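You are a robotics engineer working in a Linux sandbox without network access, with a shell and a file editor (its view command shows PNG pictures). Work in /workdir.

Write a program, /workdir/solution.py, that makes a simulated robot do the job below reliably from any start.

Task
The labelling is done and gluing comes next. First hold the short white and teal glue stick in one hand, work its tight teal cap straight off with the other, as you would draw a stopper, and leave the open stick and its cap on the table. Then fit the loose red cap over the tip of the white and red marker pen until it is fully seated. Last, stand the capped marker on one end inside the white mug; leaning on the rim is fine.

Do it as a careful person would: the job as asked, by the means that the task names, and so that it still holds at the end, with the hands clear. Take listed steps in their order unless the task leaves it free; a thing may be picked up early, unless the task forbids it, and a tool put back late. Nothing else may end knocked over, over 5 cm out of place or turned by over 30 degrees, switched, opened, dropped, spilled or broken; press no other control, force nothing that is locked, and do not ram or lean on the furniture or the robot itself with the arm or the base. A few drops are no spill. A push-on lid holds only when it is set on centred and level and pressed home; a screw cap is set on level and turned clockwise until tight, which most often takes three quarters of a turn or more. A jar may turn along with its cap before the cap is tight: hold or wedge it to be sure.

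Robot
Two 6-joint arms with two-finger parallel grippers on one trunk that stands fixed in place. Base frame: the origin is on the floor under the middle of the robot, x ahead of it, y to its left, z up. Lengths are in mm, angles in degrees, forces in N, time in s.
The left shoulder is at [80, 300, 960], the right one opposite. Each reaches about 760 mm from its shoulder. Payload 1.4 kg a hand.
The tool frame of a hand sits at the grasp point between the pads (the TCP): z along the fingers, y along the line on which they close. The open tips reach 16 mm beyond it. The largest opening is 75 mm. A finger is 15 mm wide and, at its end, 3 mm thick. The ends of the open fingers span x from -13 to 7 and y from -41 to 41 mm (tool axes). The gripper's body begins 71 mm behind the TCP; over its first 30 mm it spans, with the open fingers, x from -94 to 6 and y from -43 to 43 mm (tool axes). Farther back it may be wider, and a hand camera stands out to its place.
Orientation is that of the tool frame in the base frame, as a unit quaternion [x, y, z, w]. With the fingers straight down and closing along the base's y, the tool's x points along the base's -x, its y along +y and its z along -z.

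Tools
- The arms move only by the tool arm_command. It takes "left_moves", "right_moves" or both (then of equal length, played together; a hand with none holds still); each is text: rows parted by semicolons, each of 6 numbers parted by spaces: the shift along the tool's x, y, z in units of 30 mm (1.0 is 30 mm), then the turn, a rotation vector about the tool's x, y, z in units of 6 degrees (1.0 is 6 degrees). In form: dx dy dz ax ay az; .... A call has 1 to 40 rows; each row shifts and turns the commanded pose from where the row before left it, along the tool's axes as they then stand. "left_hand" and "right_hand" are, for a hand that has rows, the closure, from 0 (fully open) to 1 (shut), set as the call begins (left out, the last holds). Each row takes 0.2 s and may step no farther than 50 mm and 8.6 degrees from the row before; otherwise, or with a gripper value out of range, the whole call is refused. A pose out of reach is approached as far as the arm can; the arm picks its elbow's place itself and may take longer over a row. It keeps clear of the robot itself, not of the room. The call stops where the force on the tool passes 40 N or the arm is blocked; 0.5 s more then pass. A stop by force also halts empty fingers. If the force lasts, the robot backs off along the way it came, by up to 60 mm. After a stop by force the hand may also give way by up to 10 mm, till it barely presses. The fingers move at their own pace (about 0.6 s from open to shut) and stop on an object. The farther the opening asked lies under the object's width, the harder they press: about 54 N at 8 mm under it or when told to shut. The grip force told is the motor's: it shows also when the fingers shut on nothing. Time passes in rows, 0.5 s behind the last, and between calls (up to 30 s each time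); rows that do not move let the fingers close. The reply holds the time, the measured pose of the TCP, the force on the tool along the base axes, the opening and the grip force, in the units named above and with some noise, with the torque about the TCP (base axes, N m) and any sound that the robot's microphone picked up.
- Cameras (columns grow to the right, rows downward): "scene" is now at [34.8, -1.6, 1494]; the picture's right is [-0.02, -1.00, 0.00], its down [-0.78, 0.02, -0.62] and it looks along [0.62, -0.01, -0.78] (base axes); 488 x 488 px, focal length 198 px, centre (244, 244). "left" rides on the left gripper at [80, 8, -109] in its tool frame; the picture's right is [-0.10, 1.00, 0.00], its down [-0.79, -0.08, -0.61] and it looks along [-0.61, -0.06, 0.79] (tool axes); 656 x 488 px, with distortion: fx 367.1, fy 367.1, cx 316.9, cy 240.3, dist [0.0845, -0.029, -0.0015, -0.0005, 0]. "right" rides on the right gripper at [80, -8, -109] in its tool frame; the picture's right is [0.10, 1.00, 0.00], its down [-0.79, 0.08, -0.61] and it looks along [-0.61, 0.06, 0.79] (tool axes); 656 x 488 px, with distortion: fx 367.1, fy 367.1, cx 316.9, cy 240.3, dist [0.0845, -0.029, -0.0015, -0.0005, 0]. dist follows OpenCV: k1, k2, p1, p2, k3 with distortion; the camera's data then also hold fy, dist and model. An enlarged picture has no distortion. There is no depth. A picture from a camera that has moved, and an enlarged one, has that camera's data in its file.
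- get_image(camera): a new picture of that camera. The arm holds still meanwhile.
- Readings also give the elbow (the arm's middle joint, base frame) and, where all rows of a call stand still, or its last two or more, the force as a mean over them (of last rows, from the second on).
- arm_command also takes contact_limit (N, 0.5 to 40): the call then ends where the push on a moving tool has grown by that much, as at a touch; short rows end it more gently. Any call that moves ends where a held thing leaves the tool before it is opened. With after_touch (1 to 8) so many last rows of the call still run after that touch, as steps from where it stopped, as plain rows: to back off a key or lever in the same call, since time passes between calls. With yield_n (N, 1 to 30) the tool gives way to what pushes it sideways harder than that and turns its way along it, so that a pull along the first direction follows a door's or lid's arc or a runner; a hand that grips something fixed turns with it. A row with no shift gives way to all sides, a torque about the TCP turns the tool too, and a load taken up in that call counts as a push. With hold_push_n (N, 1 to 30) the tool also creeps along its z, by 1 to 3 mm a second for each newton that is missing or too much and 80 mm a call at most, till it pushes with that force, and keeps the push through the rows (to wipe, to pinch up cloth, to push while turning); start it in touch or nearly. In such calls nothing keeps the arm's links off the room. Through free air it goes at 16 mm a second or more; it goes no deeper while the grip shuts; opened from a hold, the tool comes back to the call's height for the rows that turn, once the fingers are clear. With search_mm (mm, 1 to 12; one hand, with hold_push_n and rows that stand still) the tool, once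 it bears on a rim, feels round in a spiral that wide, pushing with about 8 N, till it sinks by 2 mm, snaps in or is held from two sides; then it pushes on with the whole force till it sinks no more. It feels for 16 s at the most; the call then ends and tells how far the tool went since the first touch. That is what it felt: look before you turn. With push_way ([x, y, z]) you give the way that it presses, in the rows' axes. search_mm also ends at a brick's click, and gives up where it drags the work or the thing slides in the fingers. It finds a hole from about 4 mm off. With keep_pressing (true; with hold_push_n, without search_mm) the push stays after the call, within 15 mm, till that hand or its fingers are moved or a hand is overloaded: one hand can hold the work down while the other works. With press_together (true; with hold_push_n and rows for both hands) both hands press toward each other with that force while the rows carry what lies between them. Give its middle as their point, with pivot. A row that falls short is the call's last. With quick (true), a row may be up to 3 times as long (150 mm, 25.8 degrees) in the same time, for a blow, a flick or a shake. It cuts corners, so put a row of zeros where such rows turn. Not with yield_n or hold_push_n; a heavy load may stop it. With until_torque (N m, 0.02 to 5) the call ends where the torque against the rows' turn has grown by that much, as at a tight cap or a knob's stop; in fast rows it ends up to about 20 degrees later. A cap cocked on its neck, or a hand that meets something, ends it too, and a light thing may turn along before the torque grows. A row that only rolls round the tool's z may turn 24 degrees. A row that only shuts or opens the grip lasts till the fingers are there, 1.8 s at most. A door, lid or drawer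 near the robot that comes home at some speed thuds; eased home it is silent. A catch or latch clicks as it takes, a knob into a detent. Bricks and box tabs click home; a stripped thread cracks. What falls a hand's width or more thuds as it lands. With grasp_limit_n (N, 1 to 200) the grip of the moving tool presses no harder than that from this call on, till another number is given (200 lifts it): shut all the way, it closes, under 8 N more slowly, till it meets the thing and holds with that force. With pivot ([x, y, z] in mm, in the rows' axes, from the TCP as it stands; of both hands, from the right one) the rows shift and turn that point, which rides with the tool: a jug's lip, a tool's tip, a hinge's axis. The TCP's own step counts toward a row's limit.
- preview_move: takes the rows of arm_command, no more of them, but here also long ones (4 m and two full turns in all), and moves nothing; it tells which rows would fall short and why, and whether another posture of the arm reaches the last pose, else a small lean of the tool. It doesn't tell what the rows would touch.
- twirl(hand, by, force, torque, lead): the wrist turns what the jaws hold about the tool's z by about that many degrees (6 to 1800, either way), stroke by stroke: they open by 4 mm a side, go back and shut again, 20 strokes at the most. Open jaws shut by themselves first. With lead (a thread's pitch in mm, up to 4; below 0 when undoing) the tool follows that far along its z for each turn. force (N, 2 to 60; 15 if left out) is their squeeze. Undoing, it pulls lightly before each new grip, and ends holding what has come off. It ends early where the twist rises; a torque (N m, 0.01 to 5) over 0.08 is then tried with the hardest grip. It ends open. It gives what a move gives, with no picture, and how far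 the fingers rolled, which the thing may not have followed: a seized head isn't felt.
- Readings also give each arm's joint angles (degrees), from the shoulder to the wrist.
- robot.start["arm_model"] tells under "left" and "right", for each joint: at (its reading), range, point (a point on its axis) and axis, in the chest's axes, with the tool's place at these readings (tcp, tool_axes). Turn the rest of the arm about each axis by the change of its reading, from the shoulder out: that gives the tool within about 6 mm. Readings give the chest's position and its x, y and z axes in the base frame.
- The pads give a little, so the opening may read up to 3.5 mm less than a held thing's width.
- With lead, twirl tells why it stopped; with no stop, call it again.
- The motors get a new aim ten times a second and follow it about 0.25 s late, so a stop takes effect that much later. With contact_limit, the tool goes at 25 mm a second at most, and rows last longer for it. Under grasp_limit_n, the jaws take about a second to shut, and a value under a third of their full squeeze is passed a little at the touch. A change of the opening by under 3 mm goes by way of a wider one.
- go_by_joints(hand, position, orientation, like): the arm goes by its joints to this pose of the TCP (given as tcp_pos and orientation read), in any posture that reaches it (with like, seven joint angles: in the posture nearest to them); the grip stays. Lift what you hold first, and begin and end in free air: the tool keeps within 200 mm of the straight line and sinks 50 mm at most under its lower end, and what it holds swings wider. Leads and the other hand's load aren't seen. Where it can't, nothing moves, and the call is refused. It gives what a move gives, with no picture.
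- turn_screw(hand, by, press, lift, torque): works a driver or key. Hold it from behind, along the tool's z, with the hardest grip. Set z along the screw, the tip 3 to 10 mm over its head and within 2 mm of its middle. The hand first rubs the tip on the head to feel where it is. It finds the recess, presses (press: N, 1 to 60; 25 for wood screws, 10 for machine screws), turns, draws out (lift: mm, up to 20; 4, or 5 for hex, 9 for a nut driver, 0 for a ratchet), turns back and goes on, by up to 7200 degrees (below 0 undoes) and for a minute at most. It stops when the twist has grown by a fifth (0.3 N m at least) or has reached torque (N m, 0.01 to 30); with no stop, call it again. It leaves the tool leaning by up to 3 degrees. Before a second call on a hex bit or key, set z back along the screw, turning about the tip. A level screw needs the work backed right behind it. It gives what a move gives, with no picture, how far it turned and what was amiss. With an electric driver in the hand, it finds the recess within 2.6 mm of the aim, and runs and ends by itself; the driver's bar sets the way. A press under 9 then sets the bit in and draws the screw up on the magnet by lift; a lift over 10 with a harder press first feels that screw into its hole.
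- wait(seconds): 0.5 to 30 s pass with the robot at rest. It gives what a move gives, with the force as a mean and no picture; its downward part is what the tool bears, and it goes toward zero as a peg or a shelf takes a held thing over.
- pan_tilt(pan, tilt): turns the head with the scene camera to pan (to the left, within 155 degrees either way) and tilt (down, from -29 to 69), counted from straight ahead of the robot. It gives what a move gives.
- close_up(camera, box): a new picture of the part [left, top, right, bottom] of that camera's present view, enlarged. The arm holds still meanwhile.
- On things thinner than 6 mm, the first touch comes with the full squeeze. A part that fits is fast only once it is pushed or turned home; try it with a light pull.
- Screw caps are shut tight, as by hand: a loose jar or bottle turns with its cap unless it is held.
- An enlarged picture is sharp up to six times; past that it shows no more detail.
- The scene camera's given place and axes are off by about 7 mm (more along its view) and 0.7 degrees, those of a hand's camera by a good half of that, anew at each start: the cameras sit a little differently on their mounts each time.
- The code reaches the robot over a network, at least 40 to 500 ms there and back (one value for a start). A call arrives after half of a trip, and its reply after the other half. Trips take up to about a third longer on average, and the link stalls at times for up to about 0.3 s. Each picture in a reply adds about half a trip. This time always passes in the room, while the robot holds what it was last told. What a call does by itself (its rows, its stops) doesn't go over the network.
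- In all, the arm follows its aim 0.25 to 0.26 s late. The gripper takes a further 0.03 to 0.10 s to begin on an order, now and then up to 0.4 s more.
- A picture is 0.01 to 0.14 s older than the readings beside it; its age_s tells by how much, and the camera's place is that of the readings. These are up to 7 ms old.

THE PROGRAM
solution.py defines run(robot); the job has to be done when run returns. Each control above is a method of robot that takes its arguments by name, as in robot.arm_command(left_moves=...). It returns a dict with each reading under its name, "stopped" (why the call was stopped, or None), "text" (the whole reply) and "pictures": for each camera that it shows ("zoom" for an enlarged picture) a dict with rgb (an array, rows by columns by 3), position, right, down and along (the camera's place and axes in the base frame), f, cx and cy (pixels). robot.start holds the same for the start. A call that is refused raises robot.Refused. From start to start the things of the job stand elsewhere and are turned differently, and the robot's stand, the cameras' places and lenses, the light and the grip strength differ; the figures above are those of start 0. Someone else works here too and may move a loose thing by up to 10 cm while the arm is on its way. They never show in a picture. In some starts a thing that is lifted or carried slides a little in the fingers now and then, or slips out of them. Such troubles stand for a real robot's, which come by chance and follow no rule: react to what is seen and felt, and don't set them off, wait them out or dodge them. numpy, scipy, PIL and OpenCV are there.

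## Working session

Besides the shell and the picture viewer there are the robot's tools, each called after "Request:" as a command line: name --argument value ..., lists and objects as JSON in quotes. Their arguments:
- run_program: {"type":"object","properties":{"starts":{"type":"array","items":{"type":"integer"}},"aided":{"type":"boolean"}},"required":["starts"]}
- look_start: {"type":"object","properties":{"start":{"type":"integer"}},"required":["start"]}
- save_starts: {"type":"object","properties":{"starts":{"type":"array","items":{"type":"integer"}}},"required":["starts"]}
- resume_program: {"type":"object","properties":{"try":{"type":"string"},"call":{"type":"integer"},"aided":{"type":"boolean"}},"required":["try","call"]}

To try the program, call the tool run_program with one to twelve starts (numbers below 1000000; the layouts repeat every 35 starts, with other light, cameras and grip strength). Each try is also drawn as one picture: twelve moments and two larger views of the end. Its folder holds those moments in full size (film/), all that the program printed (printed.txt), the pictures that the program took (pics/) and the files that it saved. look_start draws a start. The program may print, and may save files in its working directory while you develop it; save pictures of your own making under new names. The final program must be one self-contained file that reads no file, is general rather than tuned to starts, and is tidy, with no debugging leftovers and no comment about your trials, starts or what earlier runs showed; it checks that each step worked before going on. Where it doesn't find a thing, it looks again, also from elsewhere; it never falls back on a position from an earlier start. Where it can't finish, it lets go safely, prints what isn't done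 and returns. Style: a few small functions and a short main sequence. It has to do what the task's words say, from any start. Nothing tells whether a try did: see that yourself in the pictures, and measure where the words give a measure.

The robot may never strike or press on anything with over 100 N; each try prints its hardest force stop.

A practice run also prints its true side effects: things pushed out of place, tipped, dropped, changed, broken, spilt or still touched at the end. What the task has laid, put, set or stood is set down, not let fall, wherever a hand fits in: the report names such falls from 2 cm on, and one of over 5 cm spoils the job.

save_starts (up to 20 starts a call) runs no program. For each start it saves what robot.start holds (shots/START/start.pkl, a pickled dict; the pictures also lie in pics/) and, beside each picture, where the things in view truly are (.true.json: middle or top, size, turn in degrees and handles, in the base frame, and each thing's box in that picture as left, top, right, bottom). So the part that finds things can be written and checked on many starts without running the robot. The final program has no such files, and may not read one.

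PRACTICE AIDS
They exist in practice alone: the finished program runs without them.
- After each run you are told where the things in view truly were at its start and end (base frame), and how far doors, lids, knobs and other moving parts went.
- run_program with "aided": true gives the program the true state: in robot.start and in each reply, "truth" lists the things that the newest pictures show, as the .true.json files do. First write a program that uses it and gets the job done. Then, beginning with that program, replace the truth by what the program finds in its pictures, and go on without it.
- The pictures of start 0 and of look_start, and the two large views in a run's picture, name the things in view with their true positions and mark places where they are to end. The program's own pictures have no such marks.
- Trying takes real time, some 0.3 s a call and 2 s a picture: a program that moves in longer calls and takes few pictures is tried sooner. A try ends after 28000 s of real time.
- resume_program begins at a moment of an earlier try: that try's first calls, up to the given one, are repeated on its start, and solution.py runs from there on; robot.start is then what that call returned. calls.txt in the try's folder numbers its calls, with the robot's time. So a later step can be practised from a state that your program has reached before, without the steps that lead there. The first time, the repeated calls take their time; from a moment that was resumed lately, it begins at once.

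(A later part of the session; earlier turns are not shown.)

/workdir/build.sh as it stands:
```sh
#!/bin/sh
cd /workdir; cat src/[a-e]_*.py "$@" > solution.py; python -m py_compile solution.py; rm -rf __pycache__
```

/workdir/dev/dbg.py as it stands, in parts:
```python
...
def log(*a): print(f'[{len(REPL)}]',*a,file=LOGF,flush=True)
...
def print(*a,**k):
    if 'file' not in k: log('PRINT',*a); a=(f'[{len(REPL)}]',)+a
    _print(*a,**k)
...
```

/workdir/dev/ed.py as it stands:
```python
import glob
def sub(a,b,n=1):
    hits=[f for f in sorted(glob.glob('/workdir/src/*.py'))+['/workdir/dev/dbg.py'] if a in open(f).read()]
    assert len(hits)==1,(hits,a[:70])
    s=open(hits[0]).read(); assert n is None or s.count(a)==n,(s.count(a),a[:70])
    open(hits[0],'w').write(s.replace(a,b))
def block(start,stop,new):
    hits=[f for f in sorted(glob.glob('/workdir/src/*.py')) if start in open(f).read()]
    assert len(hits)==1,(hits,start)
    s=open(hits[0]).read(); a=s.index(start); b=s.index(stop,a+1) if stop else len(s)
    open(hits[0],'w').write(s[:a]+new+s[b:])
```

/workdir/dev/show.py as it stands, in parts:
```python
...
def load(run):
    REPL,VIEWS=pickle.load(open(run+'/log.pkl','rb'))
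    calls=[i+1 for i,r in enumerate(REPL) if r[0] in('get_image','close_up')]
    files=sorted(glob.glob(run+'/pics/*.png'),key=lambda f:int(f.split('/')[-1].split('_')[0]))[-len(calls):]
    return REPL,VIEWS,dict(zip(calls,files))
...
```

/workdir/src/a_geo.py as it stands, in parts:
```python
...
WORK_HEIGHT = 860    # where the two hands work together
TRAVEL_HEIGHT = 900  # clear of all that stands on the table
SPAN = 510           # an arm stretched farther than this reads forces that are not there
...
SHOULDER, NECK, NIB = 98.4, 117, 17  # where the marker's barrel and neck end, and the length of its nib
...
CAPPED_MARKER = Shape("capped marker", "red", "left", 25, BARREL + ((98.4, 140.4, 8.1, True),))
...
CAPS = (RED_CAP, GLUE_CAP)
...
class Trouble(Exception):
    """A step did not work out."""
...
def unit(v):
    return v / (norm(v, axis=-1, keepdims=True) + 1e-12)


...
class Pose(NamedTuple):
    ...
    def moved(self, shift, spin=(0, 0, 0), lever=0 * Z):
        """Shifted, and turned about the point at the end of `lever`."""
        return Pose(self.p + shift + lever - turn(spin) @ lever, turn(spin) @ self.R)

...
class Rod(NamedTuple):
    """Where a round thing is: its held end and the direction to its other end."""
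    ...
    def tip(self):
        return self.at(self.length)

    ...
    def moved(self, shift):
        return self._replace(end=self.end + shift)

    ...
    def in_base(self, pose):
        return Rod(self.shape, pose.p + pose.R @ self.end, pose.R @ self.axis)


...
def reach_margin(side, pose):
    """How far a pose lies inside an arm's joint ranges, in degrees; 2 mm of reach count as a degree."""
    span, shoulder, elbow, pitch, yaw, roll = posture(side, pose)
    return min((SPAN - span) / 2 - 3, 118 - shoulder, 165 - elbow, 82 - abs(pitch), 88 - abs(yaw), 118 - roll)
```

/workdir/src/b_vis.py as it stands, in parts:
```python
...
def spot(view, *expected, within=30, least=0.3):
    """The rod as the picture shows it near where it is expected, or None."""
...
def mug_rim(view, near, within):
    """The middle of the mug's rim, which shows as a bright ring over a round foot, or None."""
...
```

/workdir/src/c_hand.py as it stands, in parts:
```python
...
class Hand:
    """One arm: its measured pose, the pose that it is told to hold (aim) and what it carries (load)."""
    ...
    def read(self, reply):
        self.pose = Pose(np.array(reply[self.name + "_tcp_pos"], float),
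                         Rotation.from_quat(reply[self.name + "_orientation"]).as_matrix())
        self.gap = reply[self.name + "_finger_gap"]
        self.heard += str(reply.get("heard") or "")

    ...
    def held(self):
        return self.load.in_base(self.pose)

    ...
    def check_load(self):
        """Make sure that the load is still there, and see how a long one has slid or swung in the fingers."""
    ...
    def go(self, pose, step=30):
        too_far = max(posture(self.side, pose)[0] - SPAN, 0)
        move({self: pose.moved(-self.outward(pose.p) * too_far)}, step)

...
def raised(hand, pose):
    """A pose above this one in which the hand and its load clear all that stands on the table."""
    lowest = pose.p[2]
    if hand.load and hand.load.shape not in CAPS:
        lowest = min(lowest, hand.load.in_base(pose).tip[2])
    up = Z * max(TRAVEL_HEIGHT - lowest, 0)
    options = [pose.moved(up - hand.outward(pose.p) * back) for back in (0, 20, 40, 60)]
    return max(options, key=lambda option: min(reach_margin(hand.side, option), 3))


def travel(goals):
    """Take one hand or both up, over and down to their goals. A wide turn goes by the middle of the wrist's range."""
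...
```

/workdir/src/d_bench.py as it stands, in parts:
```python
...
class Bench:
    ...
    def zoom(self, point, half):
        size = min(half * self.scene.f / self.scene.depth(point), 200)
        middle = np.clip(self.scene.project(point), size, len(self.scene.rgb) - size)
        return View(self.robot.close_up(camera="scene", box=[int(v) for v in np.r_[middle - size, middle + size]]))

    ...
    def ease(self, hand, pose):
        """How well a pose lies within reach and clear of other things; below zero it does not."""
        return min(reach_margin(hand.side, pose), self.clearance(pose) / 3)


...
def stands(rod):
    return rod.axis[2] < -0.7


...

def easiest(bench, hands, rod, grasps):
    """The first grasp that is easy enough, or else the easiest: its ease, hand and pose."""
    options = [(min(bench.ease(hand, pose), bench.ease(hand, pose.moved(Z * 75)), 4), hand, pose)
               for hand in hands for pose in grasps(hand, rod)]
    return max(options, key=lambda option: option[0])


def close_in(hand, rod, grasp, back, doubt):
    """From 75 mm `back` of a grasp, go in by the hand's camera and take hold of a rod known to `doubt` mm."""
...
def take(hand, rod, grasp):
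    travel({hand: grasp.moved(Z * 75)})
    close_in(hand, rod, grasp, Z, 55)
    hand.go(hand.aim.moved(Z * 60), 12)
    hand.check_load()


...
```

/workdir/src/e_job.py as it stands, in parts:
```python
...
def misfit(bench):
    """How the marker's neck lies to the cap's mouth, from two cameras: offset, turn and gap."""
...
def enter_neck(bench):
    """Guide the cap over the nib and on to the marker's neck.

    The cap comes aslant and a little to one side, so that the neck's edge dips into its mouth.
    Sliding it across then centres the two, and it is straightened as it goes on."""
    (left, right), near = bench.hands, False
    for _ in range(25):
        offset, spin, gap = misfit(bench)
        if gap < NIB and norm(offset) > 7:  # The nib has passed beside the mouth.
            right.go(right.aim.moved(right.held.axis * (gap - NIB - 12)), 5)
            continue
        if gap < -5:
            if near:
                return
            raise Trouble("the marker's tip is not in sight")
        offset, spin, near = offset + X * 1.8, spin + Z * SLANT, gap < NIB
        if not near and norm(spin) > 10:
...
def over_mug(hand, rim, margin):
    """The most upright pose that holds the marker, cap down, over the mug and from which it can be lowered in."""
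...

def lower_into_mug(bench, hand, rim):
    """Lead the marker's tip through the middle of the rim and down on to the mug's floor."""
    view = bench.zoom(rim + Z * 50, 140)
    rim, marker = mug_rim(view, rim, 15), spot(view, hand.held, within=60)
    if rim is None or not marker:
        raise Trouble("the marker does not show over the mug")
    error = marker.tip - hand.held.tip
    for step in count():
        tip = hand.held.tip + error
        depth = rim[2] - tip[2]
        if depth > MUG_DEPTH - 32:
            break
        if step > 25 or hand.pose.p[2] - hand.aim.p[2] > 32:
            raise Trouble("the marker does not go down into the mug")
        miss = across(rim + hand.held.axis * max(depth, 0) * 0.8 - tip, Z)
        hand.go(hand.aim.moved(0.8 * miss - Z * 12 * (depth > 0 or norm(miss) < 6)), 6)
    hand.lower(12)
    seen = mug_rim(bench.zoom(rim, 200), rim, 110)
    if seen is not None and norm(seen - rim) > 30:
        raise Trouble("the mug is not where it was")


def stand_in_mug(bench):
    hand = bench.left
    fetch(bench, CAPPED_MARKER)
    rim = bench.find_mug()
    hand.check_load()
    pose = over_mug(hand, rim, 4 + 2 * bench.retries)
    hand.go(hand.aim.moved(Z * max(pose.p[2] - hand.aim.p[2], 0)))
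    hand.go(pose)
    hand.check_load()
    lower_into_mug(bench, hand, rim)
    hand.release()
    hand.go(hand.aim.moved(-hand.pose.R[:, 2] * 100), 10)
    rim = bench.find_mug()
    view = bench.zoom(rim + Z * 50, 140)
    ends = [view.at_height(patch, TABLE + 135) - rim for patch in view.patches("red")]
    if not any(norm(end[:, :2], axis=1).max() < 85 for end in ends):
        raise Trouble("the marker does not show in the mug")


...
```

```bash
cd /workdir && export PYTHONPATH=$PYTHONPATH:dev && python - <<'EOF'
from ed import *
sub("TRAVEL_HEIGHT = 900 ","TRAVEL_HEIGHT = 895 ")
sub("""    lowest = pose.p[2]
    if hand.load and hand.load.shape not in CAPS:
        lowest = min(lowest, hand.load.in_base(pose).tip[2])
""","""    lowest = min(pose.p[2], hand.load.in_base(pose).tip[2] if hand.load else np.inf)
""")
# approach
sub('''def easiest(bench, hands, rod, grasps):''','''def way_back(rod, grasp):
    """The side from which a hand comes to a thing on the table, so that its camera has the thing in view."""
    return -grasp.R[:, 2] if stands(rod) else Z


def easiest(bench, hands, rod, grasps):''')
sub("""    options = [(min(bench.ease(hand, pose), bench.ease(hand, pose.moved(Z * 75)), 4), hand, pose)
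""","""    options = [(min(bench.ease(hand, pose), bench.ease(hand, pose.moved(way_back(rod, pose) * 75)), 4), hand, pose)
""")
sub("""    travel({hand: grasp.moved(Z * 75)})
    close_in(hand, rod, grasp, Z, 55)
""","""    back = way_back(rod, grasp)
    travel({hand: grasp.moved(back * 75)})
    close_in(hand, rod, grasp, back, 55)
""")
# divergence guard
sub("""        offset, spin, gap = misfit(bench)
        if gap < NIB and""","""        if left.held.axis @ right.held.axis > -0.85:
            break
        offset, spin, gap = misfit(bench)
        if gap < NIB and""")
block("def lower_into_mug","    for step in count():",'''def aim_at_mug(bench, hand, rim):
    """Hold the marker over the mug. Returns the rim as seen then, and how far the tip is from where the arm puts it."""
    error = 0 * Z
    for _ in range(2):
        pose = over_mug(hand, rim - error, 5 + 2 * bench.retries)
        hand.go(hand.aim.moved(Z * max(pose.p[2] - hand.aim.p[2], 0)))
        hand.go(pose)
        hand.check_load()
        view = bench.zoom(rim + Z * 50, 140)
        rim, marker = mug_rim(view, rim, 15), spot(view, hand.held, within=60, least=0.5 - 0.05 * bench.retries)
        if rim is None or not marker:
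            raise Trouble("the marker does not show over the mug")
        error = marker.tip - hand.held.tip
    return rim, error


def lower_into_mug(bench, hand, rim, error):
    """Lead the marker's tip through the middle of the rim and down on to the mug's floor."""
''')
sub("""    pose = over_mug(hand, rim, 4 + 2 * bench.retries)
    hand.go(hand.aim.moved(Z * max(pose.p[2] - hand.aim.p[2], 0)))
    hand.go(pose)
    hand.check_load()
    lower_into_mug(bench, hand, rim)
""","""    lower_into_mug(bench, hand, *aim_at_mug(bench, hand, rim))
""")
EOF
cat dev/m2.py; python dev/m2.py 033; python - <<'EOF'
import glob,re,pickle,numpy as np
for f in sorted(glob.glob('src/*.py')): exec(open(f).read())
h=Hand.__new__(Hand); h.side=1; h.load=Rod(CAPPED_MARKER,np.array([-26,0,-4.]),unit(np.array([.86,0,.51])))
for x,y in [(600,100),(750,150),(780,150),(810,150),(840,150),(750,-50),(780,-50),(810,-50),(750,-130),(780,-130),(520,200),(480,100)]:
    rim=np.array([x,y,845.]); p=over_mug(h,rim,5); a=h.load.in_base(p).axis
    print(x,y,'lean %.0f'%np.degrees(np.arccos(-a[2])),'marg %.0f'%reach_margin(1,p))
# largest angle between the held axes during good cappings
out=[]
for run in sorted(glob.glob('runs/029_*')+glob.glob('runs/03[03]_*')):
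    calls=[int(m) for m in re.findall(r'\[(\d+)\]\s+MISFIT',open(run+'/trace.txt').read())]
    if not calls: continue
    R,_=pickle.load(open(run+'/log.pkl','rb')); ST=pickle.load(open(run+'/states.pkl','rb')); an=[]
    for c in calls:
        ax=[Rotation.from_quat(R[c-3][2][n+'_orientation']).as_matrix()@ST[c-1][n]['load'][2] for n in('left','right')]
        an.append(np.degrees(np.arccos(-ax[0]@ax[1])))
    out.append(f'{run[-3:]}:{max(an):.0f}')
print(*out)
EOF
```

```text
"""tip error over the mug: truth - read, fit - read"""
from show import *
import glob
np.set_printoptions(precision=0,suppress=True)
for run in sorted(sum((glob.glob('runs/'+a+'_*') for a in sys.argv[1:]),[])):
    REPL,VIEWS,F=load(run); S=pickle.load(open(run+'/states.pkl','rb'))
    for k,eye,axes,shape,end,axis,s in VIEWS:
        rod=Rod(Shape(*shape),end,axis)
        if REPL[k-1][0]!='close_up' or shape[0]!='capped marker' or rod.middle[2]<860: continue
        r=[x[2] for x in REPL[:k] if 'left_tcp_pos' in x[2]][-1]
        exp=Rod(CAPPED_MARKER,*map(np.array,S[k]['left']['load'][1:])).in_base(Pose(np.array(r['left_tcp_pos']),Rotation.from_quat(r['left_orientation']).as_matrix()))
        T={t['name']:t for t in REPL[k-1][2].get('truth',[])}; out=[run[5:],exp.tip,'fit end',rod.end-exp.end,'tip',rod.tip-exp.tip]
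        if 'marker pen cap' in T and 'marker pen' in T:
            c,m=np.array(T['marker pen cap']['centre']),np.array(T['marker pen']['centre']); a=unit(c-m); tip=c+a*21
            out+=['true end',tip-a*140.4-exp.end,'tip',tip-exp.tip]
        print(*out); break
033_start112 [746.  12. 887.] fit end [-10.   4.   1.] tip [2. 2. 4.]
033_start115 [742.  75. 886.] fit end [-2.  2. 13.] tip [10. -2. 15.]
033_start119 [597. 104. 897.] fit end [ 9.  5. -1.] tip [13. -5. -4.]
033_start123 [679.  56. 888.] fit end [-6. -6. -2.] tip [-6.  9. -1.]
033_start124 [745. 158. 888.] fit end [-21.   4.  -5.] tip [-20.   6.  -5.]
033_start125 [675. -43. 889.] fit end [-23. -10. -11.] tip [-19. -12. -10.]
033_start126 [673. 188. 888.] fit end [-6.  8. -3.] tip [-6. 15. -3.]
033_start127 [602.  89. 884.] fit end [-10. -11.   4.] tip [-8. -1.  4.]
033_start128 [719. 163. 887.] fit end [-17.   7.  -5.] tip [-19.   4.  -5.]
033_start129 [714. 116. 888.] fit end [-11.   1.   6.] tip [-4.  3.  6.]
033_start130 [735. -17. 891.] fit end [-12.   1.  -7.] tip [-14.   9.  -8.]
600 100 lean 0 marg 45
750 150 lean 9 marg 11
780 150 lean 12 marg 5
810 150 lean 18 marg 6
840 150 lean 27 marg 10
750 -50 lean 21 marg 9
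780 -50 lean 27 marg 7
810 -50 lean 27 marg -6
750 -130 lean 27 marg 1
780 -130 lean 27 marg -11
520 200 lean 0 marg 50
480 100 lean 0 marg 48
100:8 101:13 102:6 103:15 104:8 105:7 106:8 107:11 108:8 109:11 110:10 111:9 113:11 114:7 115:10 116:9 117:8 118:11 120:8 121:7 112:16 115:9 119:6 122:60 123:12 124:9 125:16 126:18 127:7 128:6 129:12 130:7
```

```bash
cd /workdir && awk 'length>120' src/*.py; ./build.sh dev/dbg.py && python -c "import solution" && python -m pyflakes solution.py 2>/dev/null | head -5; cp -r src src_034
```

```text
(no output)
```

Request:
run_program --starts '[119,122,124,125,131,132,133,134,135,136,137,138]'

```text
start 119: the program ran to its end; ended at 483 s after 275 calls; force stops 0; side effects: none; picture: runs/034_start119/film.png
truly, at the start (base frame, mm): glue stick middle [430.0, 9.0, 760.0], turned 0.0 degrees; marker pen middle [431.0, 153.0, 758.0], turned 0.0 degrees; mug middle [621.0, 103.0, 797.0], turned 113.0 degrees; left robot wheel middle [571.0, -444.0, 779.0], turned to -0.0 degrees (shut 0.0, open 360.0); wheeled robot middle [590.0, -497.0, 814.0], turned -140.0 degrees; glue stick cap middle [430.0, -24.0, 760.0], turned 0.0 degrees; obstacle block middle [610.0, -52.0, 795.0], turned 0.0 degrees; marker pen cap middle [510.0, 140.0, 771.0], turned -90.0 degrees
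truly, at the end (base frame, mm): glue stick middle [366.0, 82.0, 761.0], turned 0.0 degrees; marker pen middle [660.0, 84.0, 830.0], turned -79.0 degrees; mug middle [633.0, 94.0, 797.0], turned 122.0 degrees; left robot wheel middle [571.0, -444.0, 779.0], turned to -0.0 degrees (shut 0.0, open 360.0); wheeled robot middle [590.0, -497.0, 814.0], turned -140.0 degrees; rechargeable cell middle [579.0, 460.0, 760.0], turned -90.0 degrees; rechargeable cell middle [613.0, 460.0, 760.0], turned 90.0 degrees; cell tray middle [630.0, 460.0, 755.0], turned -90.0 degrees; rechargeable cell middle [647.0, 460.0, 760.0], turned -90.0 degrees; rechargeable cell middle [681.0, 460.0, 760.0], turned 90.0 degrees; marker pen cap middle [660.0, 84.0, 778.0], turned 164.0 degrees; scale middle [655.0, 665.0, 759.0], turned -90.0 degrees; glue stick cap middle [479.0, -34.0, 760.0], turned 2.0 degrees; obstacle block middle [610.0, -52.0, 795.0], turned 0.0 degrees; cell tester middle [818.0, 445.0, 764.0], turned -84.0 degrees
truly, parts that move: left robot wheel turns from 0 (shut) to 360 (open) degrees: -0 at the start, -0 to -0 on the way, -0 at the end; cell tester bay spring contact slides from 0 (shut) to 4 (open) mm: -0 at the start, -0 to -0 on the way, -0 at the end; test button slides from 0 (shut) to 2 (open) mm: -0 at the start, -0 to -0 on the way, -0 at the end; scale tare button slides from 0 (shut) to 2 (open) mm: -0 at the start, -0 to -0 on the way, -0 at the end; right charger bay spring contact slides from 0 (shut) to 4 (open) mm: -0 at the start, -0 to -0 on the way, -0 at the end
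[275] Done.

start 122: the program ran to its end; ended at 352 s after 280 calls; force stops 0; side effects: none; picture: runs/034_start122/film.png
truly, at the start (base frame, mm): glue stick middle [430.0, -41.0, 760.0], turned 0.0 degrees; marker pen middle [431.0, 103.0, 758.0], turned 0.0 degrees; mug middle [724.0, 164.0, 797.0], turned -91.0 degrees; glue stick cap middle [430.0, -74.0, 760.0], turned 0.0 degrees; left robot wheel middle [571.0, -494.0, 779.0], turned to -0.0 degrees (shut 0.0, open 360.0); obstacle block middle [610.0, -102.0, 795.0], turned 0.0 degrees; wheeled robot middle [590.0, -547.0, 814.0], turned -140.0 degrees; marker pen cap middle [510.0, 90.0, 771.0], turned -90.0 degrees
truly, at the end (base frame, mm): glue stick middle [381.0, 78.0, 761.0], turned 1.0 degrees; marker pen middle [707.0, 187.0, 826.0], turned -87.0 degrees; mug middle [724.0, 165.0, 797.0], turned -90.0 degrees; rechargeable cell middle [579.0, 410.0, 760.0], turned -90.0 degrees; left robot wheel middle [571.0, -494.0, 779.0], turned to -0.0 degrees (shut 0.0, open 360.0); rechargeable cell middle [613.0, 410.0, 760.0], turned 90.0 degrees; wheeled robot middle [590.0, -547.0, 814.0], turned -140.0 degrees; cell tray middle [630.0, 410.0, 755.0], turned -90.0 degrees; rechargeable cell middle [647.0, 410.0, 760.0], turned -90.0 degrees; rechargeable cell middle [681.0, 410.0, 760.0], turned 90.0 degrees; scale middle [655.0, 615.0, 759.0], turned -90.0 degrees; obstacle block middle [610.0, -102.0, 795.0], turned 0.0 degrees; glue stick cap middle [443.0, -63.0, 760.0], turned 3.0 degrees; marker pen cap middle [730.0, 182.0, 779.0], turned -179.0 degrees; test button middle [801.0, 381.0, 768.0], slid to -0.0 (shut 0.0, open 2.0); cell tester middle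 [818.0, 395.0, 764.0], turned -84.0 degrees
truly, parts that move: left robot wheel turns from 0 (shut) to 360 (open) degrees: -0 at the start, -0 to -0 on the way, -0 at the end; scale tare button slides from 0 (shut) to 2 (open) mm: -0 at the start, -0 to -0 on the way, -0 at the end; test button slides from 0 (shut) to 2 (open) mm: -0 at the start, -0 to -0 on the way, -0 at the end; cell tester bay spring contact slides from 0 (shut) to 4 (open) mm: -0 at the start, -0 to -0 on the way, -0 at the end; right charger bay spring contact slides from 0 (shut) to 4 (open) mm: -0 at the start, -0 to -0 on the way, -0 at the end; left charger bay spring contact slides from 0 (shut) to 4 (open) mm: -0 at the start, -0 to -0 on the way, -0 at the end
[280] Done.

start 124: the program ran to its end; ended at 433 s after 253 calls; force stops 0; side effects: none; picture: runs/034_start124/film.png
truly, at the start (base frame, mm): glue stick middle [430.0, -41.0, 760.0], turned 0.0 degrees; marker pen middle [431.0, 103.0, 758.0], turned 0.0 degrees; mug middle [777.0, 167.0, 797.0], turned 61.0 degrees; glue stick cap middle [430.0, -74.0, 760.0], turned 0.0 degrees; marker pen cap middle [510.0, 90.0, 771.0], turned -90.0 degrees; rechargeable cell middle [613.0, 410.0, 760.0], turned 90.0 degrees; left robot wheel middle [571.0, -494.0, 779.0], turned to -0.0 degrees (shut 0.0, open 360.0); cell tray middle [630.0, 410.0, 755.0], turned -90.0 degrees; rechargeable cell middle [647.0, 410.0, 760.0], turned -90.0 degrees; obstacle block middle [610.0, -102.0, 795.0], turned 0.0 degrees; wheeled robot middle [590.0, -547.0, 814.0], turned -140.0 degrees; rechargeable cell middle [681.0, 410.0, 760.0], turned 90.0 degrees; scale tare button middle [569.0, 560.0, 769.0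], slid to -0.0 (shut 0.0, open 2.0); scale middle [655.0, 615.0, 759.0], turned -90.0 degrees; blue usb stick middle [749.0, -86.0, 754.0], turned -174.0 degrees; cell tester middle [818.0, 395.0, 764.0], turned -84.0 degrees
truly, at the end (base frame, mm): glue stick middle [346.0, 81.0, 761.0], turned 0.0 degrees; marker pen middle [752.0, 155.0, 824.0], turned -68.0 degrees; mug middle [776.0, 165.0, 797.0], turned 58.0 degrees; rechargeable cell middle [579.0, 410.0, 760.0], turned -90.0 degrees; left robot wheel middle [571.0, -494.0, 779.0], turned to -0.0 degrees (shut 0.0, open 360.0); rechargeable cell middle [613.0, 410.0, 760.0], turned 90.0 degrees; wheeled robot middle [590.0, -547.0, 814.0], turned -140.0 degrees; cell tray middle [630.0, 410.0, 755.0], turned -90.0 degrees; rechargeable cell middle [647.0, 410.0, 760.0], turned -90.0 degrees; rechargeable cell middle [681.0, 410.0, 760.0], turned 90.0 degrees; scale middle [655.0, 615.0, 759.0], turned -90.0 degrees; obstacle block middle [610.0, -102.0, 795.0], turned 0.0 degrees; glue stick cap middle [429.0, -60.0, 760.0], turned -1.0 degrees; cell tester middle [818.0, 395.0, 764.0], turned -84.0 degrees; marker pen cap middle [776.0, 148.0, 779.0], turned -179.0 degrees
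truly, parts that move: left robot wheel turns from 0 (shut) to 360 (open) degrees: -0 at the start, -0 to -0 on the way, -0 at the end; scale tare button slides from 0 (shut) to 2 (open) mm: -0 at the start, -0 to -0 on the way, -0 at the end; test button slides from 0 (shut) to 2 (open) mm: -0 at the start, -0 to -0 on the way, -0 at the end; cell tester bay spring contact slides from 0 (shut) to 4 (open) mm: -0 at the start, -0 to -0 on the way, -0 at the end; servo arm turns from -95 (shut) to 95 (open) degrees: 0 at the start, 0 to 0 on the way, 0 at the end; right charger bay spring contact slides from 0 (shut) to 4 (open) mm: -0 at the start, -0 to -0 on the way, -0 at the end; left charger bay spring contact slides from 0 (shut) to 4 (open) mm: -0 at the start, -0 to -0 on the way, -0 at the end
[253] Done.

start 125: the program ran to its end; ended at 810 s after 637 calls; force stops 0; side effects: none; picture: runs/034_start125/film.png
truly, at the start (base frame, mm): glue stick middle [380.0, -141.0, 760.0], turned 0.0 degrees; marker pen middle [381.0, 3.0, 758.0], turned 0.0 degrees; mug middle [709.0, -11.0, 797.0], turned 75.0 degrees; glue stick cap middle [380.0, -174.0, 760.0], turned 0.0 degrees; rechargeable cell middle [529.0, 310.0, 760.0], turned -90.0 degrees; rechargeable cell middle [563.0, 310.0, 760.0], turned 90.0 degrees; obstacle block middle [560.0, -202.0, 795.0], turned 0.0 degrees; cell tray middle [580.0, 310.0, 755.0], turned -90.0 degrees; scale tare button middle [519.0, 460.0, 769.0], slid to -0.0 (shut 0.0, open 2.0); rechargeable cell middle [597.0, 310.0, 760.0], turned -90.0 degrees; rechargeable cell middle [631.0, 310.0, 760.0], turned 90.0 degrees; marker pen cap middle [460.0, -10.0, 771.0], turned -90.0 degrees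; scale middle [605.0, 515.0, 759.0], turned -90.0 degrees; left robot wheel middle [521.0, -594.0, 779.0], turned to -0.0 degrees (shut 0.0, open 360.0); blue usb stick middle [699.0, -186.0, 754.0], turned -174.0 degrees; test button middle [751.0, 281.0, 768.0], slid to -0.0 (shut 0.0, open 2.0)
truly, at the end (base frame, mm): glue stick middle [543.0, 25.0, 760.0], turned 0.0 degrees; marker pen middle [407.0, 120.0, 759.0], turned -1.0 degrees; mug middle [709.0, -11.0, 797.0], turned 75.0 degrees; marker pen cap middle [414.0, -122.0, 771.0], turned -94.0 degrees; glue stick cap middle [361.0, -157.0, 760.0], turned 1.0 degrees; obstacle block middle [560.0, -202.0, 795.0], turned 0.0 degrees; scale tare button middle [519.0, 460.0, 769.0], slid to -0.0 (shut 0.0, open 2.0); rechargeable cell middle [529.0, 310.0, 760.0], turned -90.0 degrees; rechargeable cell middle [563.0, 310.0, 760.0], turned 90.0 degrees; cell tray middle [580.0, 310.0, 755.0], turned -90.0 degrees; rechargeable cell middle [597.0, 310.0, 760.0], turned -90.0 degrees; rechargeable cell middle [631.0, 310.0, 760.0], turned 90.0 degrees; scale middle [605.0, 515.0, 759.0], turned -90.0 degrees; blue usb stick middle [699.0, -186.0, 754.0], turned -174.0 degrees; test button middle [751.0, 281.0, 768.0], slid to -0.0 (shut 0.0, open 2.0); red usb stick middle [759.0, -181.0, 754.0], turned -174.0 degrees
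truly, parts that move: scale tare button slides from 0 (shut) to 2 (open) mm: -0 at the start, -0 to -0 on the way, -0 at the end; left robot wheel turns from 0 (shut) to 360 (open) degrees: -0 at the start, -0 to -0 on the way, -0 at the end; test button slides from 0 (shut) to 2 (open) mm: -0 at the start, -0 to -0 on the way, -0 at the end; robot power switch slides from 0 (shut) to 7 (open) mm: 7 at the start, 7 to 7 on the way, 7 at the end; cell tester bay spring contact slides from 0 (shut) to 4 (open) mm: -0 at the start, -0 to -0 on the way, -0 at the end
[249] Trouble: the red cap did not snap home
[324] Trouble: the red cap did not snap home
[389] Trouble: the red cap did not snap home
[467] Trouble: the red cap did not snap home
[529] Trouble: the red cap did not snap home
[593] Trouble: the red cap did not snap home
[637] Not done: cap the marker; stand the marker in the mug

start 131: the program ran to its end; ended at 453 s after 284 calls; force stops 0; side effects: none; picture: runs/034_start131/film.png
truly, at the start (base frame, mm): glue stick middle [480.0, -91.0, 760.0], turned 0.0 degrees; marker pen middle [481.0, 53.0, 758.0], turned 0.0 degrees; mug middle [691.0, 97.0, 797.0], turned 62.0 degrees; glue stick cap middle [480.0, -124.0, 760.0], turned 0.0 degrees; rechargeable cell middle [629.0, 360.0, 760.0], turned -90.0 degrees; rechargeable cell middle [663.0, 360.0, 760.0], turned 90.0 degrees; obstacle block middle [660.0, -152.0, 795.0], turned 0.0 degrees; cell tray middle [680.0, 360.0, 755.0], turned -90.0 degrees; marker pen cap middle [560.0, 40.0, 771.0], turned -90.0 degrees; rechargeable cell middle [697.0, 360.0, 760.0], turned -90.0 degrees; left robot wheel middle [621.0, -544.0, 779.0], turned to -0.0 degrees (shut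 0.0, open 360.0); rechargeable cell middle [731.0, 360.0, 760.0], turned 90.0 degrees; wheeled robot middle [640.0, -597.0, 814.0], turned -140.0 degrees; scale middle [705.0, 565.0, 759.0], turned -90.0 degrees
truly, at the end (base frame, mm): glue stick middle [382.0, 56.0, 761.0], turned 2.0 degrees; marker pen middle [665.0, 89.0, 828.0], turned -101.0 degrees; mug middle [691.0, 97.0, 797.0], turned 62.0 degrees; rechargeable cell middle [629.0, 360.0, 760.0], turned -90.0 degrees; left robot wheel middle [621.0, -544.0, 779.0], turned to -0.0 degrees (shut 0.0, open 360.0); cell tray middle [680.0, 360.0, 755.0], turned -90.0 degrees; wheeled robot middle [640.0, -597.0, 814.0], turned -140.0 degrees; glue stick cap middle [469.0, -109.0, 761.0], turned -3.0 degrees; rechargeable cell middle [731.0, 360.0, 760.0], turned 90.0 degrees; obstacle block middle [660.0, -152.0, 795.0], turned 0.0 degrees; scale middle [705.0, 565.0, 759.0], turned -90.0 degrees; marker pen cap middle [680.0, 80.0, 779.0], turned 158.0 degrees
truly, parts that move: left robot wheel turns from 0 (shut) to 360 (open) degrees: -0 at the start, -0 to -0 on the way, -0 at the end; scale tare button slides from 0 (shut) to 2 (open) mm: -0 at the start, -0 to -0 on the way, -0 at the end; test button slides from 0 (shut) to 2 (open) mm: -0 at the start, -0 to -0 on the way, -0 at the end; right charger bay spring contact slides from 0 (shut) to 4 (open) mm: -0 at the start, -0 to -0 on the way, -0 at the end
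[284] Done.

start 132: the program ran to its end; ended at 352 s after 283 calls; force stops 0; side effects: none; picture: runs/034_start132/film.png
truly, at the start (base frame, mm): glue stick middle [430.0, 9.0, 760.0], turned 0.0 degrees; marker pen middle [431.0, 153.0, 758.0], turned 0.0 degrees; mug middle [748.0, 219.0, 797.0], turned 160.0 degrees; wheeled robot middle [590.0, -497.0, 814.0], turned -140.0 degrees; glue stick cap middle [430.0, -24.0, 760.0], turned 0.0 degrees; obstacle block middle [610.0, -52.0, 795.0], turned 0.0 degrees; marker pen cap middle [510.0, 140.0, 771.0], turned -90.0 degrees
truly, at the end (base frame, mm): glue stick middle [344.0, 81.0, 760.0], turned 2.0 degrees; marker pen middle [746.0, 216.0, 827.0], turned 12.0 degrees; mug middle [746.0, 221.0, 797.0], turned 167.0 degrees; left robot wheel middle [571.0, -444.0, 779.0], turned to -0.0 degrees (shut 0.0, open 360.0); wheeled robot middle [590.0, -497.0, 814.0], turned -140.0 degrees; rechargeable cell middle [579.0, 460.0, 760.0], turned -90.0 degrees; rechargeable cell middle [613.0, 460.0, 760.0], turned 90.0 degrees; cell tray middle [630.0, 460.0, 755.0], turned -90.0 degrees; rechargeable cell middle [647.0, 460.0, 760.0], turned -90.0 degrees; rechargeable cell middle [681.0, 460.0, 760.0], turned 90.0 degrees; glue stick cap middle [424.0, -62.0, 761.0], turned -1.0 degrees; scale middle [655.0, 665.0, 759.0], turned -90.0 degrees; obstacle block middle [610.0, -52.0, 795.0], turned 0.0 degrees; marker pen cap middle [768.0, 215.0, 779.0], turned -167.0 degrees; cell tester middle [818.0, 445.0, 764.0], turned -84.0 degrees; trackpad middle [844.0, -496.0, 762.0], slid to -0.0 (shut 0.0, open 1.0)
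truly, parts that move: left robot wheel turns from 0 (shut) to 360 (open) degrees: -0 at the start, -0 to -0 on the way, -0 at the end; cell tester bay spring contact slides from 0 (shut) to 4 (open) mm: -0 at the start, -0 to -0 on the way, -0 at the end; test button slides from 0 (shut) to 2 (open) mm: -0 at the start, -0 to -0 on the way, -0 at the end; scale tare button slides from 0 (shut) to 2 (open) mm: -0 at the start, -0 to -0 on the way, -0 at the end; right charger bay spring contact slides from 0 (shut) to 4 (open) mm: -0 at the start, -0 to -0 on the way, -0 at the end; left charger bay spring contact slides from 0 (shut) to 4 (open) mm: -0 at the start, -0 to -0 on the way, -0 at the end; trackpad slides from 0 (shut) to 1 (open) mm: -0 at the start, -0 to -0 on the way, -0 at the end
[142] Trouble: the marker is not where it was
[283] Done.

start 133: the program ran to its end; ended at 330 s after 257 calls; force stops 0; side effects: none; picture: runs/034_start133/film.png
truly, at the start (base frame, mm): glue stick middle [480.0, -191.0, 760.0], turned 0.0 degrees; marker pen middle [481.0, -47.0, 758.0], turned 0.0 degrees; mug middle [694.0, -3.0, 797.0], turned 139.0 degrees; scale tare button middle [619.0, 410.0, 769.0], slid to -0.0 (shut 0.0, open 2.0); rechargeable cell middle [629.0, 260.0, 760.0], turned -90.0 degrees
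truly, at the end (base frame, mm): glue stick middle [562.0, 27.0, 760.0], turned 0.0 degrees; marker pen middle [705.0, -13.0, 823.0], turned -107.0 degrees; mug middle [702.0, -6.0, 797.0], turned 139.0 degrees; obstacle block middle [660.0, -252.0, 795.0], turned 0.0 degrees; scale middle [705.0, 465.0, 759.0], turned -90.0 degrees; cell tray middle [680.0, 260.0, 755.0], turned -90.0 degrees; left robot wheel middle [620.0, -644.0, 779.0], turned to -0.0 degrees (shut 0.0, open 360.0); wheeled robot middle [640.0, -697.0, 814.0], turned -140.0 degrees; blue usb stick middle [798.0, -236.0, 754.0], turned -174.0 degrees
truly, parts that move: scale tare button slides from 0 (shut) to 2 (open) mm: -0 at the start, -0 to -0 on the way, -0 at the end; left robot wheel turns from 0 (shut) to 360 (open) degrees: -0 at the start, -0 to -0 on the way, -0 at the end; robot power switch slides from 0 (shut) to 7 (open) mm: 7 at the start, 7 to 7 on the way, 7 at the end; test button slides from 0 (shut) to 2 (open) mm: -0 at the start, -0 to -0 on the way, -0 at the end; cell tester bay spring contact slides from 0 (shut) to 4 (open) mm: -0 at the start, -0 to -0 on the way, -0 at the end; right charger bay spring contact slides from 0 (shut) to 4 (open) mm: -0 at the start, -0 to -0 on the way, -0 at the end; left charger bay spring contact slides from 0 (shut) to 4 (open) mm: -0 at the start, -0 to -0 on the way, -0 at the end
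[257] Done.

start 134: the program ran to its end; ended at 485 s after 418 calls; force stops 0; side effects: none; picture: runs/034_start134/film.png
truly, at the start (base frame, mm): glue stick middle [480.0, -191.0, 760.0], turned 0.0 degrees; marker pen middle [481.0, -47.0, 758.0], turned 0.0 degrees; mug middle [775.0, -47.0, 797.0], turned -72.0 degrees; rechargeable cell middle [629.0, 260.0, 760.0], turned -90.0 degrees
truly, at the end (base frame, mm): glue stick middle [424.0, 57.0, 760.0], turned 179.0 degrees; marker pen middle [755.0, -28.0, 825.0], turned -109.0 degrees; mug middle [775.0, -47.0, 797.0], turned -72.0 degrees; glue stick cap middle [479.0, -180.0, 761.0], turned 0.0 degrees; obstacle block middle [660.0, -252.0, 795.0], turned 0.0 degrees; rechargeable cell middle [629.0, 260.0, 760.0], turned -90.0 degrees; rechargeable cell middle [663.0, 260.0, 760.0], turned 90.0 degrees; scale middle [705.0, 465.0, 759.0], turned -90.0 degrees; cell tray middle [680.0, 260.0, 755.0], turned -90.0 degrees; rechargeable cell middle [697.0, 260.0, 760.0], turned -90.0 degrees; left robot wheel middle [620.0, -644.0, 779.0], turned to -0.0 degrees (shut 0.0, open 360.0); rechargeable cell middle [731.0, 260.0, 760.0], turned 90.0 degrees; wheeled robot middle [640.0, -697.0, 814.0], turned -140.0 degrees; blue usb stick middle [798.0, -236.0, 754.0], turned -174.0 degrees
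truly, parts that move: left robot wheel turns from 0 (shut) to 360 (open) degrees: -0 at the start, -0 to -0 on the way, -0 at the end; scale tare button slides from 0 (shut) to 2 (open) mm: -0 at the start, -0 to -0 on the way, -0 at the end; test button slides from 0 (shut) to 2 (open) mm: -0 at the start, -0 to -0 on the way, -0 at the end; cell tester bay spring contact slides from 0 (shut) to 4 (open) mm: -0 at the start, -0 to -0 on the way, -0 at the end
[286] Trouble: the red cap did not snap home
[298] Trouble: the marker's tip is not in sight
[418] Done.

start 135: the program ran to its end; ended at 556 s after 518 calls; force stops 0; side effects: none; picture: runs/034_start135/film.png
truly, at the start (base frame, mm): glue stick middle [480.0, -141.0, 760.0], turned 0.0 degrees; marker pen middle [481.0, 3.0, 758.0], turned 0.0 degrees; mug middle [746.0, 49.0, 797.0], turned 38.0 degrees; glue stick cap middle [480.0, -174.0, 760.0], turned 0.0 degrees; rechargeable cell middle [629.0, 310.0, 760.0], turned -90.0 degrees; rechargeable cell middle [663.0, 310.0, 760.0], turned 90.0 degrees; obstacle block middle [660.0, -202.0, 795.0], turned 0.0 degrees; cell tray middle [680.0, 310.0, 755.0], turned -90.0 degrees; rechargeable cell middle [697.0, 310.0, 760.0], turned -90.0 degrees; marker pen cap middle [560.0, -10.0, 771.0], turned -90.0 degrees; rechargeable cell middle [731.0, 310.0, 760.0], turned 90.0 degrees; left robot wheel middle [621.0, -594.0, 779.0], turned to -0.0 degrees (shut 0.0, open 360.0); scale middle [705.0, 515.0, 759.0], turned -90.0 degrees; wheeled robot middle [640.0, -647.0, 814.0], turned -140.0 degrees; blue usb stick middle [799.0, -186.0, 754.0], turned -174.0 degrees
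truly, at the end (base frame, mm): glue stick middle [419.0, 60.0, 761.0], turned -4.0 degrees; marker pen middle [724.0, 40.0, 823.0], turned -84.0 degrees; mug middle [750.0, 46.0, 797.0], turned 36.0 degrees; rechargeable cell middle [629.0, 310.0, 760.0], turned -90.0 degrees; rechargeable cell middle [663.0, 310.0, 760.0], turned 90.0 degrees; cell tray middle [680.0, 310.0, 755.0], turned -90.0 degrees; left robot wheel middle [621.0, -594.0, 779.0], turned to -0.0 degrees (shut 0.0, open 360.0); rechargeable cell middle [697.0, 310.0, 760.0], turned -90.0 degrees; glue stick cap middle [476.0, -122.0, 761.0], turned -2.0 degrees; obstacle block middle [660.0, -202.0, 795.0], turned 0.0 degrees; scale middle [705.0, 515.0, 759.0], turned -90.0 degrees; rechargeable cell middle [731.0, 310.0, 760.0], turned 90.0 degrees; wheeled robot middle [640.0, -647.0, 814.0], turned -140.0 degrees
truly, parts that move: left robot wheel turns from 0 (shut) to 360 (open) degrees: -0 at the start, -0 to -0 on the way, -0 at the end; scale tare button slides from 0 (shut) to 2 (open) mm: -0 at the start, -0 to -0 on the way, -0 at the end; test button slides from 0 (shut) to 2 (open) mm: -0 at the start, -0 to -0 on the way, -0 at the end; cell tester bay spring contact slides from 0 (shut) to 4 (open) mm: -0 at the start, -0 to -0 on the way, -0 at the end
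[392] Trouble: the cap does not go over the marker's neck
[518] Done.

start 136: the program ran to its end; ended at 392 s after 246 calls; force stops 0; side effects: none; picture: runs/034_start136/film.png
truly, at the start (base frame, mm): glue stick middle [430.0, 9.0, 760.0], turned 0.0 degrees; marker pen middle [431.0, 153.0, 758.0], turned 0.0 degrees; mug middle [776.0, 184.0, 797.0], turned 6.0 degrees; left robot wheel middle [571.0, -444.0, 779.0], turned to -0.0 degrees (shut 0.0, open 360.0); wheeled robot middle [590.0, -497.0, 814.0], turned -140.0 degrees; robot power switch middle [606.0, -507.0, 846.0], slid to 7.0 (shut 0.0, open 7.0); glue stick cap middle [430.0, -24.0, 760.0], turned 0.0 degrees; obstacle block middle [610.0, -52.0, 795.0], turned 0.0 degrees; marker pen cap middle [510.0, 140.0, 771.0], turned -90.0 degrees
truly, at the end (base frame, mm): glue stick middle [363.0, 78.0, 760.0], turned -1.0 degrees; marker pen middle [742.0, 185.0, 825.0], turned -88.0 degrees; mug middle [775.0, 182.0, 797.0], turned 4.0 degrees; left robot wheel middle [571.0, -444.0, 779.0], turned to -0.0 degrees (shut 0.0, open 360.0); wheeled robot middle [590.0, -497.0, 814.0], turned -140.0 degrees; rechargeable cell middle [579.0, 460.0, 760.0], turned -90.0 degrees; rechargeable cell middle [613.0, 460.0, 760.0], turned 90.0 degrees; cell tray middle [630.0, 460.0, 755.0], turned -90.0 degrees; glue stick cap middle [424.0, -60.0, 760.0], turned 1.0 degrees; scale middle [655.0, 665.0, 759.0], turned -90.0 degrees; obstacle block middle [610.0, -52.0, 795.0], turned 0.0 degrees; marker pen cap middle [766.0, 181.0, 779.0], turned -178.0 degrees; cell tester middle [818.0, 445.0, 764.0], turned -84.0 degrees; trackpad middle [844.0, -496.0, 762.0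], slid to -0.0 (shut 0.0, open 1.0)
truly, parts that move: left robot wheel turns from 0 (shut) to 360 (open) degrees: -0 at the start, -0 to -0 on the way, -0 at the end; robot power switch slides from 0 (shut) to 7 (open) mm: 7 at the start, 7 to 7 on the way, 7 at the end; scale tare button slides from 0 (shut) to 2 (open) mm: -0 at the start, -0 to -0 on the way, -0 at the end; cell tester bay spring contact slides from 0 (shut) to 4 (open) mm: -0 at the start, -0 to -0 on the way, -0 at the end; test button slides from 0 (shut) to 2 (open) mm: -0 at the start, -0 to -0 on the way, -0 at the end; right charger bay spring contact slides from 0 (shut) to 4 (open) mm: -0 at the start, -0 to -0 on the way, -0 at the end; servo arm turns from -95 (shut) to 95 (open) degrees: 0 at the start, 0 to 0 on the way, 0 at the end; servo tester switch slides from 0 (shut) to 9 (open) mm: 0 at the start, 0 to 0 on the way, 0 at the end
[246] Done.

start 137: the program ran to its end; ended at 314 s after 259 calls; force stops 0; side effects: none; picture: runs/034_start137/film.png
truly, at the start (base frame, mm): glue stick middle [380.0, -41.0, 760.0], turned 0.0 degrees; marker pen middle [381.0, 103.0, 758.0], turned 0.0 degrees; mug middle [614.0, 92.0, 797.0], turned -89.0 degrees; rechargeable cell middle [529.0, 410.0, 760.0], turned -90.0 degrees; marker pen cap middle [460.0, 90.0, 771.0], turned -90.0 degrees; cell tray middle [580.0, 410.0, 755.0], turned -90.0 degrees; left robot wheel middle [521.0, -494.0, 779.0], turned to -0.0 degrees (shut 0.0, open 360.0); glue stick cap middle [380.0, -74.0, 760.0], turned 0.0 degrees; obstacle block middle [560.0, -102.0, 795.0], turned 0.0 degrees; wheeled robot middle [540.0, -547.0, 814.0], turned -140.0 degrees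; wire offcut middle [621.0, 500.0, 751.0], turned -70.0 degrees; scale middle [605.0, 615.0, 759.0], turned -90.0 degrees; blue usb stick middle [699.0, -86.0, 754.0], turned -174.0 degrees; cell tester middle [768.0, 395.0, 764.0], turned -84.0 degrees; red usb stick middle [759.0, -81.0, 754.0], turned -174.0 degrees
truly, at the end (base frame, mm): glue stick middle [323.0, 80.0, 760.0], turned -4.0 degrees; marker pen middle [636.0, 109.0, 830.0], turned -144.0 degrees; mug middle [614.0, 92.0, 797.0], turned -89.0 degrees; rechargeable cell middle [529.0, 410.0, 760.0], turned -90.0 degrees; left robot wheel middle [521.0, -494.0, 779.0], turned to -0.0 degrees (shut 0.0, open 360.0); rechargeable cell middle [563.0, 410.0, 760.0], turned 90.0 degrees; robot power switch middle [556.0, -557.0, 846.0], slid to 7.0 (shut 0.0, open 7.0); wheeled robot middle [540.0, -547.0, 814.0], turned -140.0 degrees; cell tray middle [580.0, 410.0, 755.0], turned -90.0 degrees; rechargeable cell middle [597.0, 410.0, 760.0], turned -90.0 degrees; rechargeable cell middle [631.0, 410.0, 760.0], turned 90.0 degrees; scale middle [605.0, 615.0, 759.0], turned -90.0 degrees; obstacle block middle [560.0, -102.0, 795.0], turned 0.0 degrees; glue stick cap middle [379.0, -77.0, 760.0], turned 2.0 degrees; cell tester middle [768.0, 395.0, 764.0], turned -84.0 degrees; marker pen cap middle [636.0, 109.0, 778.0], turned 166.0 degrees
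truly, parts that move: left robot wheel turns from 0 (shut) to 360 (open) degrees: -0 at the start, -0 to -0 on the way, -0 at the end; test button slides from 0 (shut) to 2 (open) mm: -0 at the start, -0 to -0 on the way, -0 at the end; scale tare button slides from 0 (shut) to 2 (open) mm: -0 at the start, -0 to -0 on the way, -0 at the end; cell tester bay spring contact slides from 0 (shut) to 4 (open) mm: -0 at the start, -0 to -0 on the way, -0 at the end; trackpad slides from 0 (shut) to 1 (open) mm: -0 at the start, -0 to -0 on the way, -0 at the end; right charger bay spring contact slides from 0 (shut) to 4 (open) mm: -0 at the start, -0 to -0 on the way, -0 at the end; left charger bay spring contact slides from 0 (shut) to 4 (open) mm: -0 at the start, -0 to -0 on the way, -0 at the end; robot power switch slides from 0 (shut) to 7 (open) mm: 7 at the start, 7 to 7 on the way, 7 at the end
[259] Done.

start 138: the program ran to its end; ended at 345 s after 261 calls; force stops 0; side effects: none; picture: runs/034_start138/film.png
truly, at the start (base frame, mm): glue stick middle [430.0, -41.0, 760.0], turned 0.0 degrees; marker pen middle [431.0, 103.0, 758.0], turned 0.0 degrees; mug middle [704.0, 52.0, 797.0], turned 87.0 degrees; glue stick cap middle [430.0, -74.0, 760.0], turned 0.0 degrees; marker pen cap middle [510.0, 90.0, 771.0], turned -90.0 degrees; left robot wheel middle [571.0, -494.0, 779.0], turned to -0.0 degrees (shut 0.0, open 360.0); cell tray middle [630.0, 410.0, 755.0], turned -90.0 degrees; obstacle block middle [610.0, -102.0, 795.0], turned 0.0 degrees; wheeled robot middle [590.0, -547.0, 814.0], turned -140.0 degrees; wire offcut middle [671.0, 500.0, 751.0], turned -70.0 degrees; scale middle [655.0, 615.0, 759.0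], turned -90.0 degrees; blue usb stick middle [749.0, -86.0, 754.0], turned -174.0 degrees; cell tester middle [818.0, 395.0, 764.0], turned -84.0 degrees
truly, at the end (base frame, mm): glue stick middle [363.0, 81.0, 760.0], turned -4.0 degrees; marker pen middle [689.0, 37.0, 824.0], turned 72.0 degrees; mug middle [703.0, 51.0, 797.0], turned 85.0 degrees; rechargeable cell middle [579.0, 410.0, 760.0], turned -90.0 degrees; left robot wheel middle [571.0, -494.0, 779.0], turned to -0.0 degrees (shut 0.0, open 360.0); rechargeable cell middle [613.0, 410.0, 760.0], turned 90.0 degrees; wheeled robot middle [590.0, -547.0, 814.0], turned -140.0 degrees; cell tray middle [630.0, 410.0, 755.0], turned -90.0 degrees; rechargeable cell middle [647.0, 410.0, 760.0], turned -90.0 degrees; rechargeable cell middle [681.0, 410.0, 760.0], turned 90.0 degrees; obstacle block middle [610.0, -102.0, 795.0], turned 0.0 degrees; scale middle [655.0, 615.0, 759.0], turned -90.0 degrees; glue stick cap middle [424.0, -61.0, 760.0], turned 0.0 degrees; cell tester middle [818.0, 395.0, 764.0], turned -84.0 degrees
truly, parts that move: left robot wheel turns from 0 (shut) to 360 (open) degrees: -0 at the start, -0 to -0 on the way, -0 at the end; test button slides from 0 (shut) to 2 (open) mm: -0 at the start, -0 to -0 on the way, -0 at the end; cell tester bay spring contact slides from 0 (shut) to 4 (open) mm: -0 at the start, -0 to -0 on the way, -0 at the end; scale tare button slides from 0 (shut) to 2 (open) mm: -0 at the start, -0 to -0 on the way, -0 at the end; run button slides from 0 (shut) to 0 (open) mm: -0 at the start, -0 to -0 on the way, -0 at the end; right charger bay spring contact slides from 0 (shut) to 4 (open) mm: -0 at the start, -0 to -0 on the way, -0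 at the end; left charger bay spring contact slides from 0 (shut) to 4 (open) mm: -0 at the start, -0 to -0 on the way, -0 at the end
[141] Trouble: the marker is not where it was
[261] Done.
```

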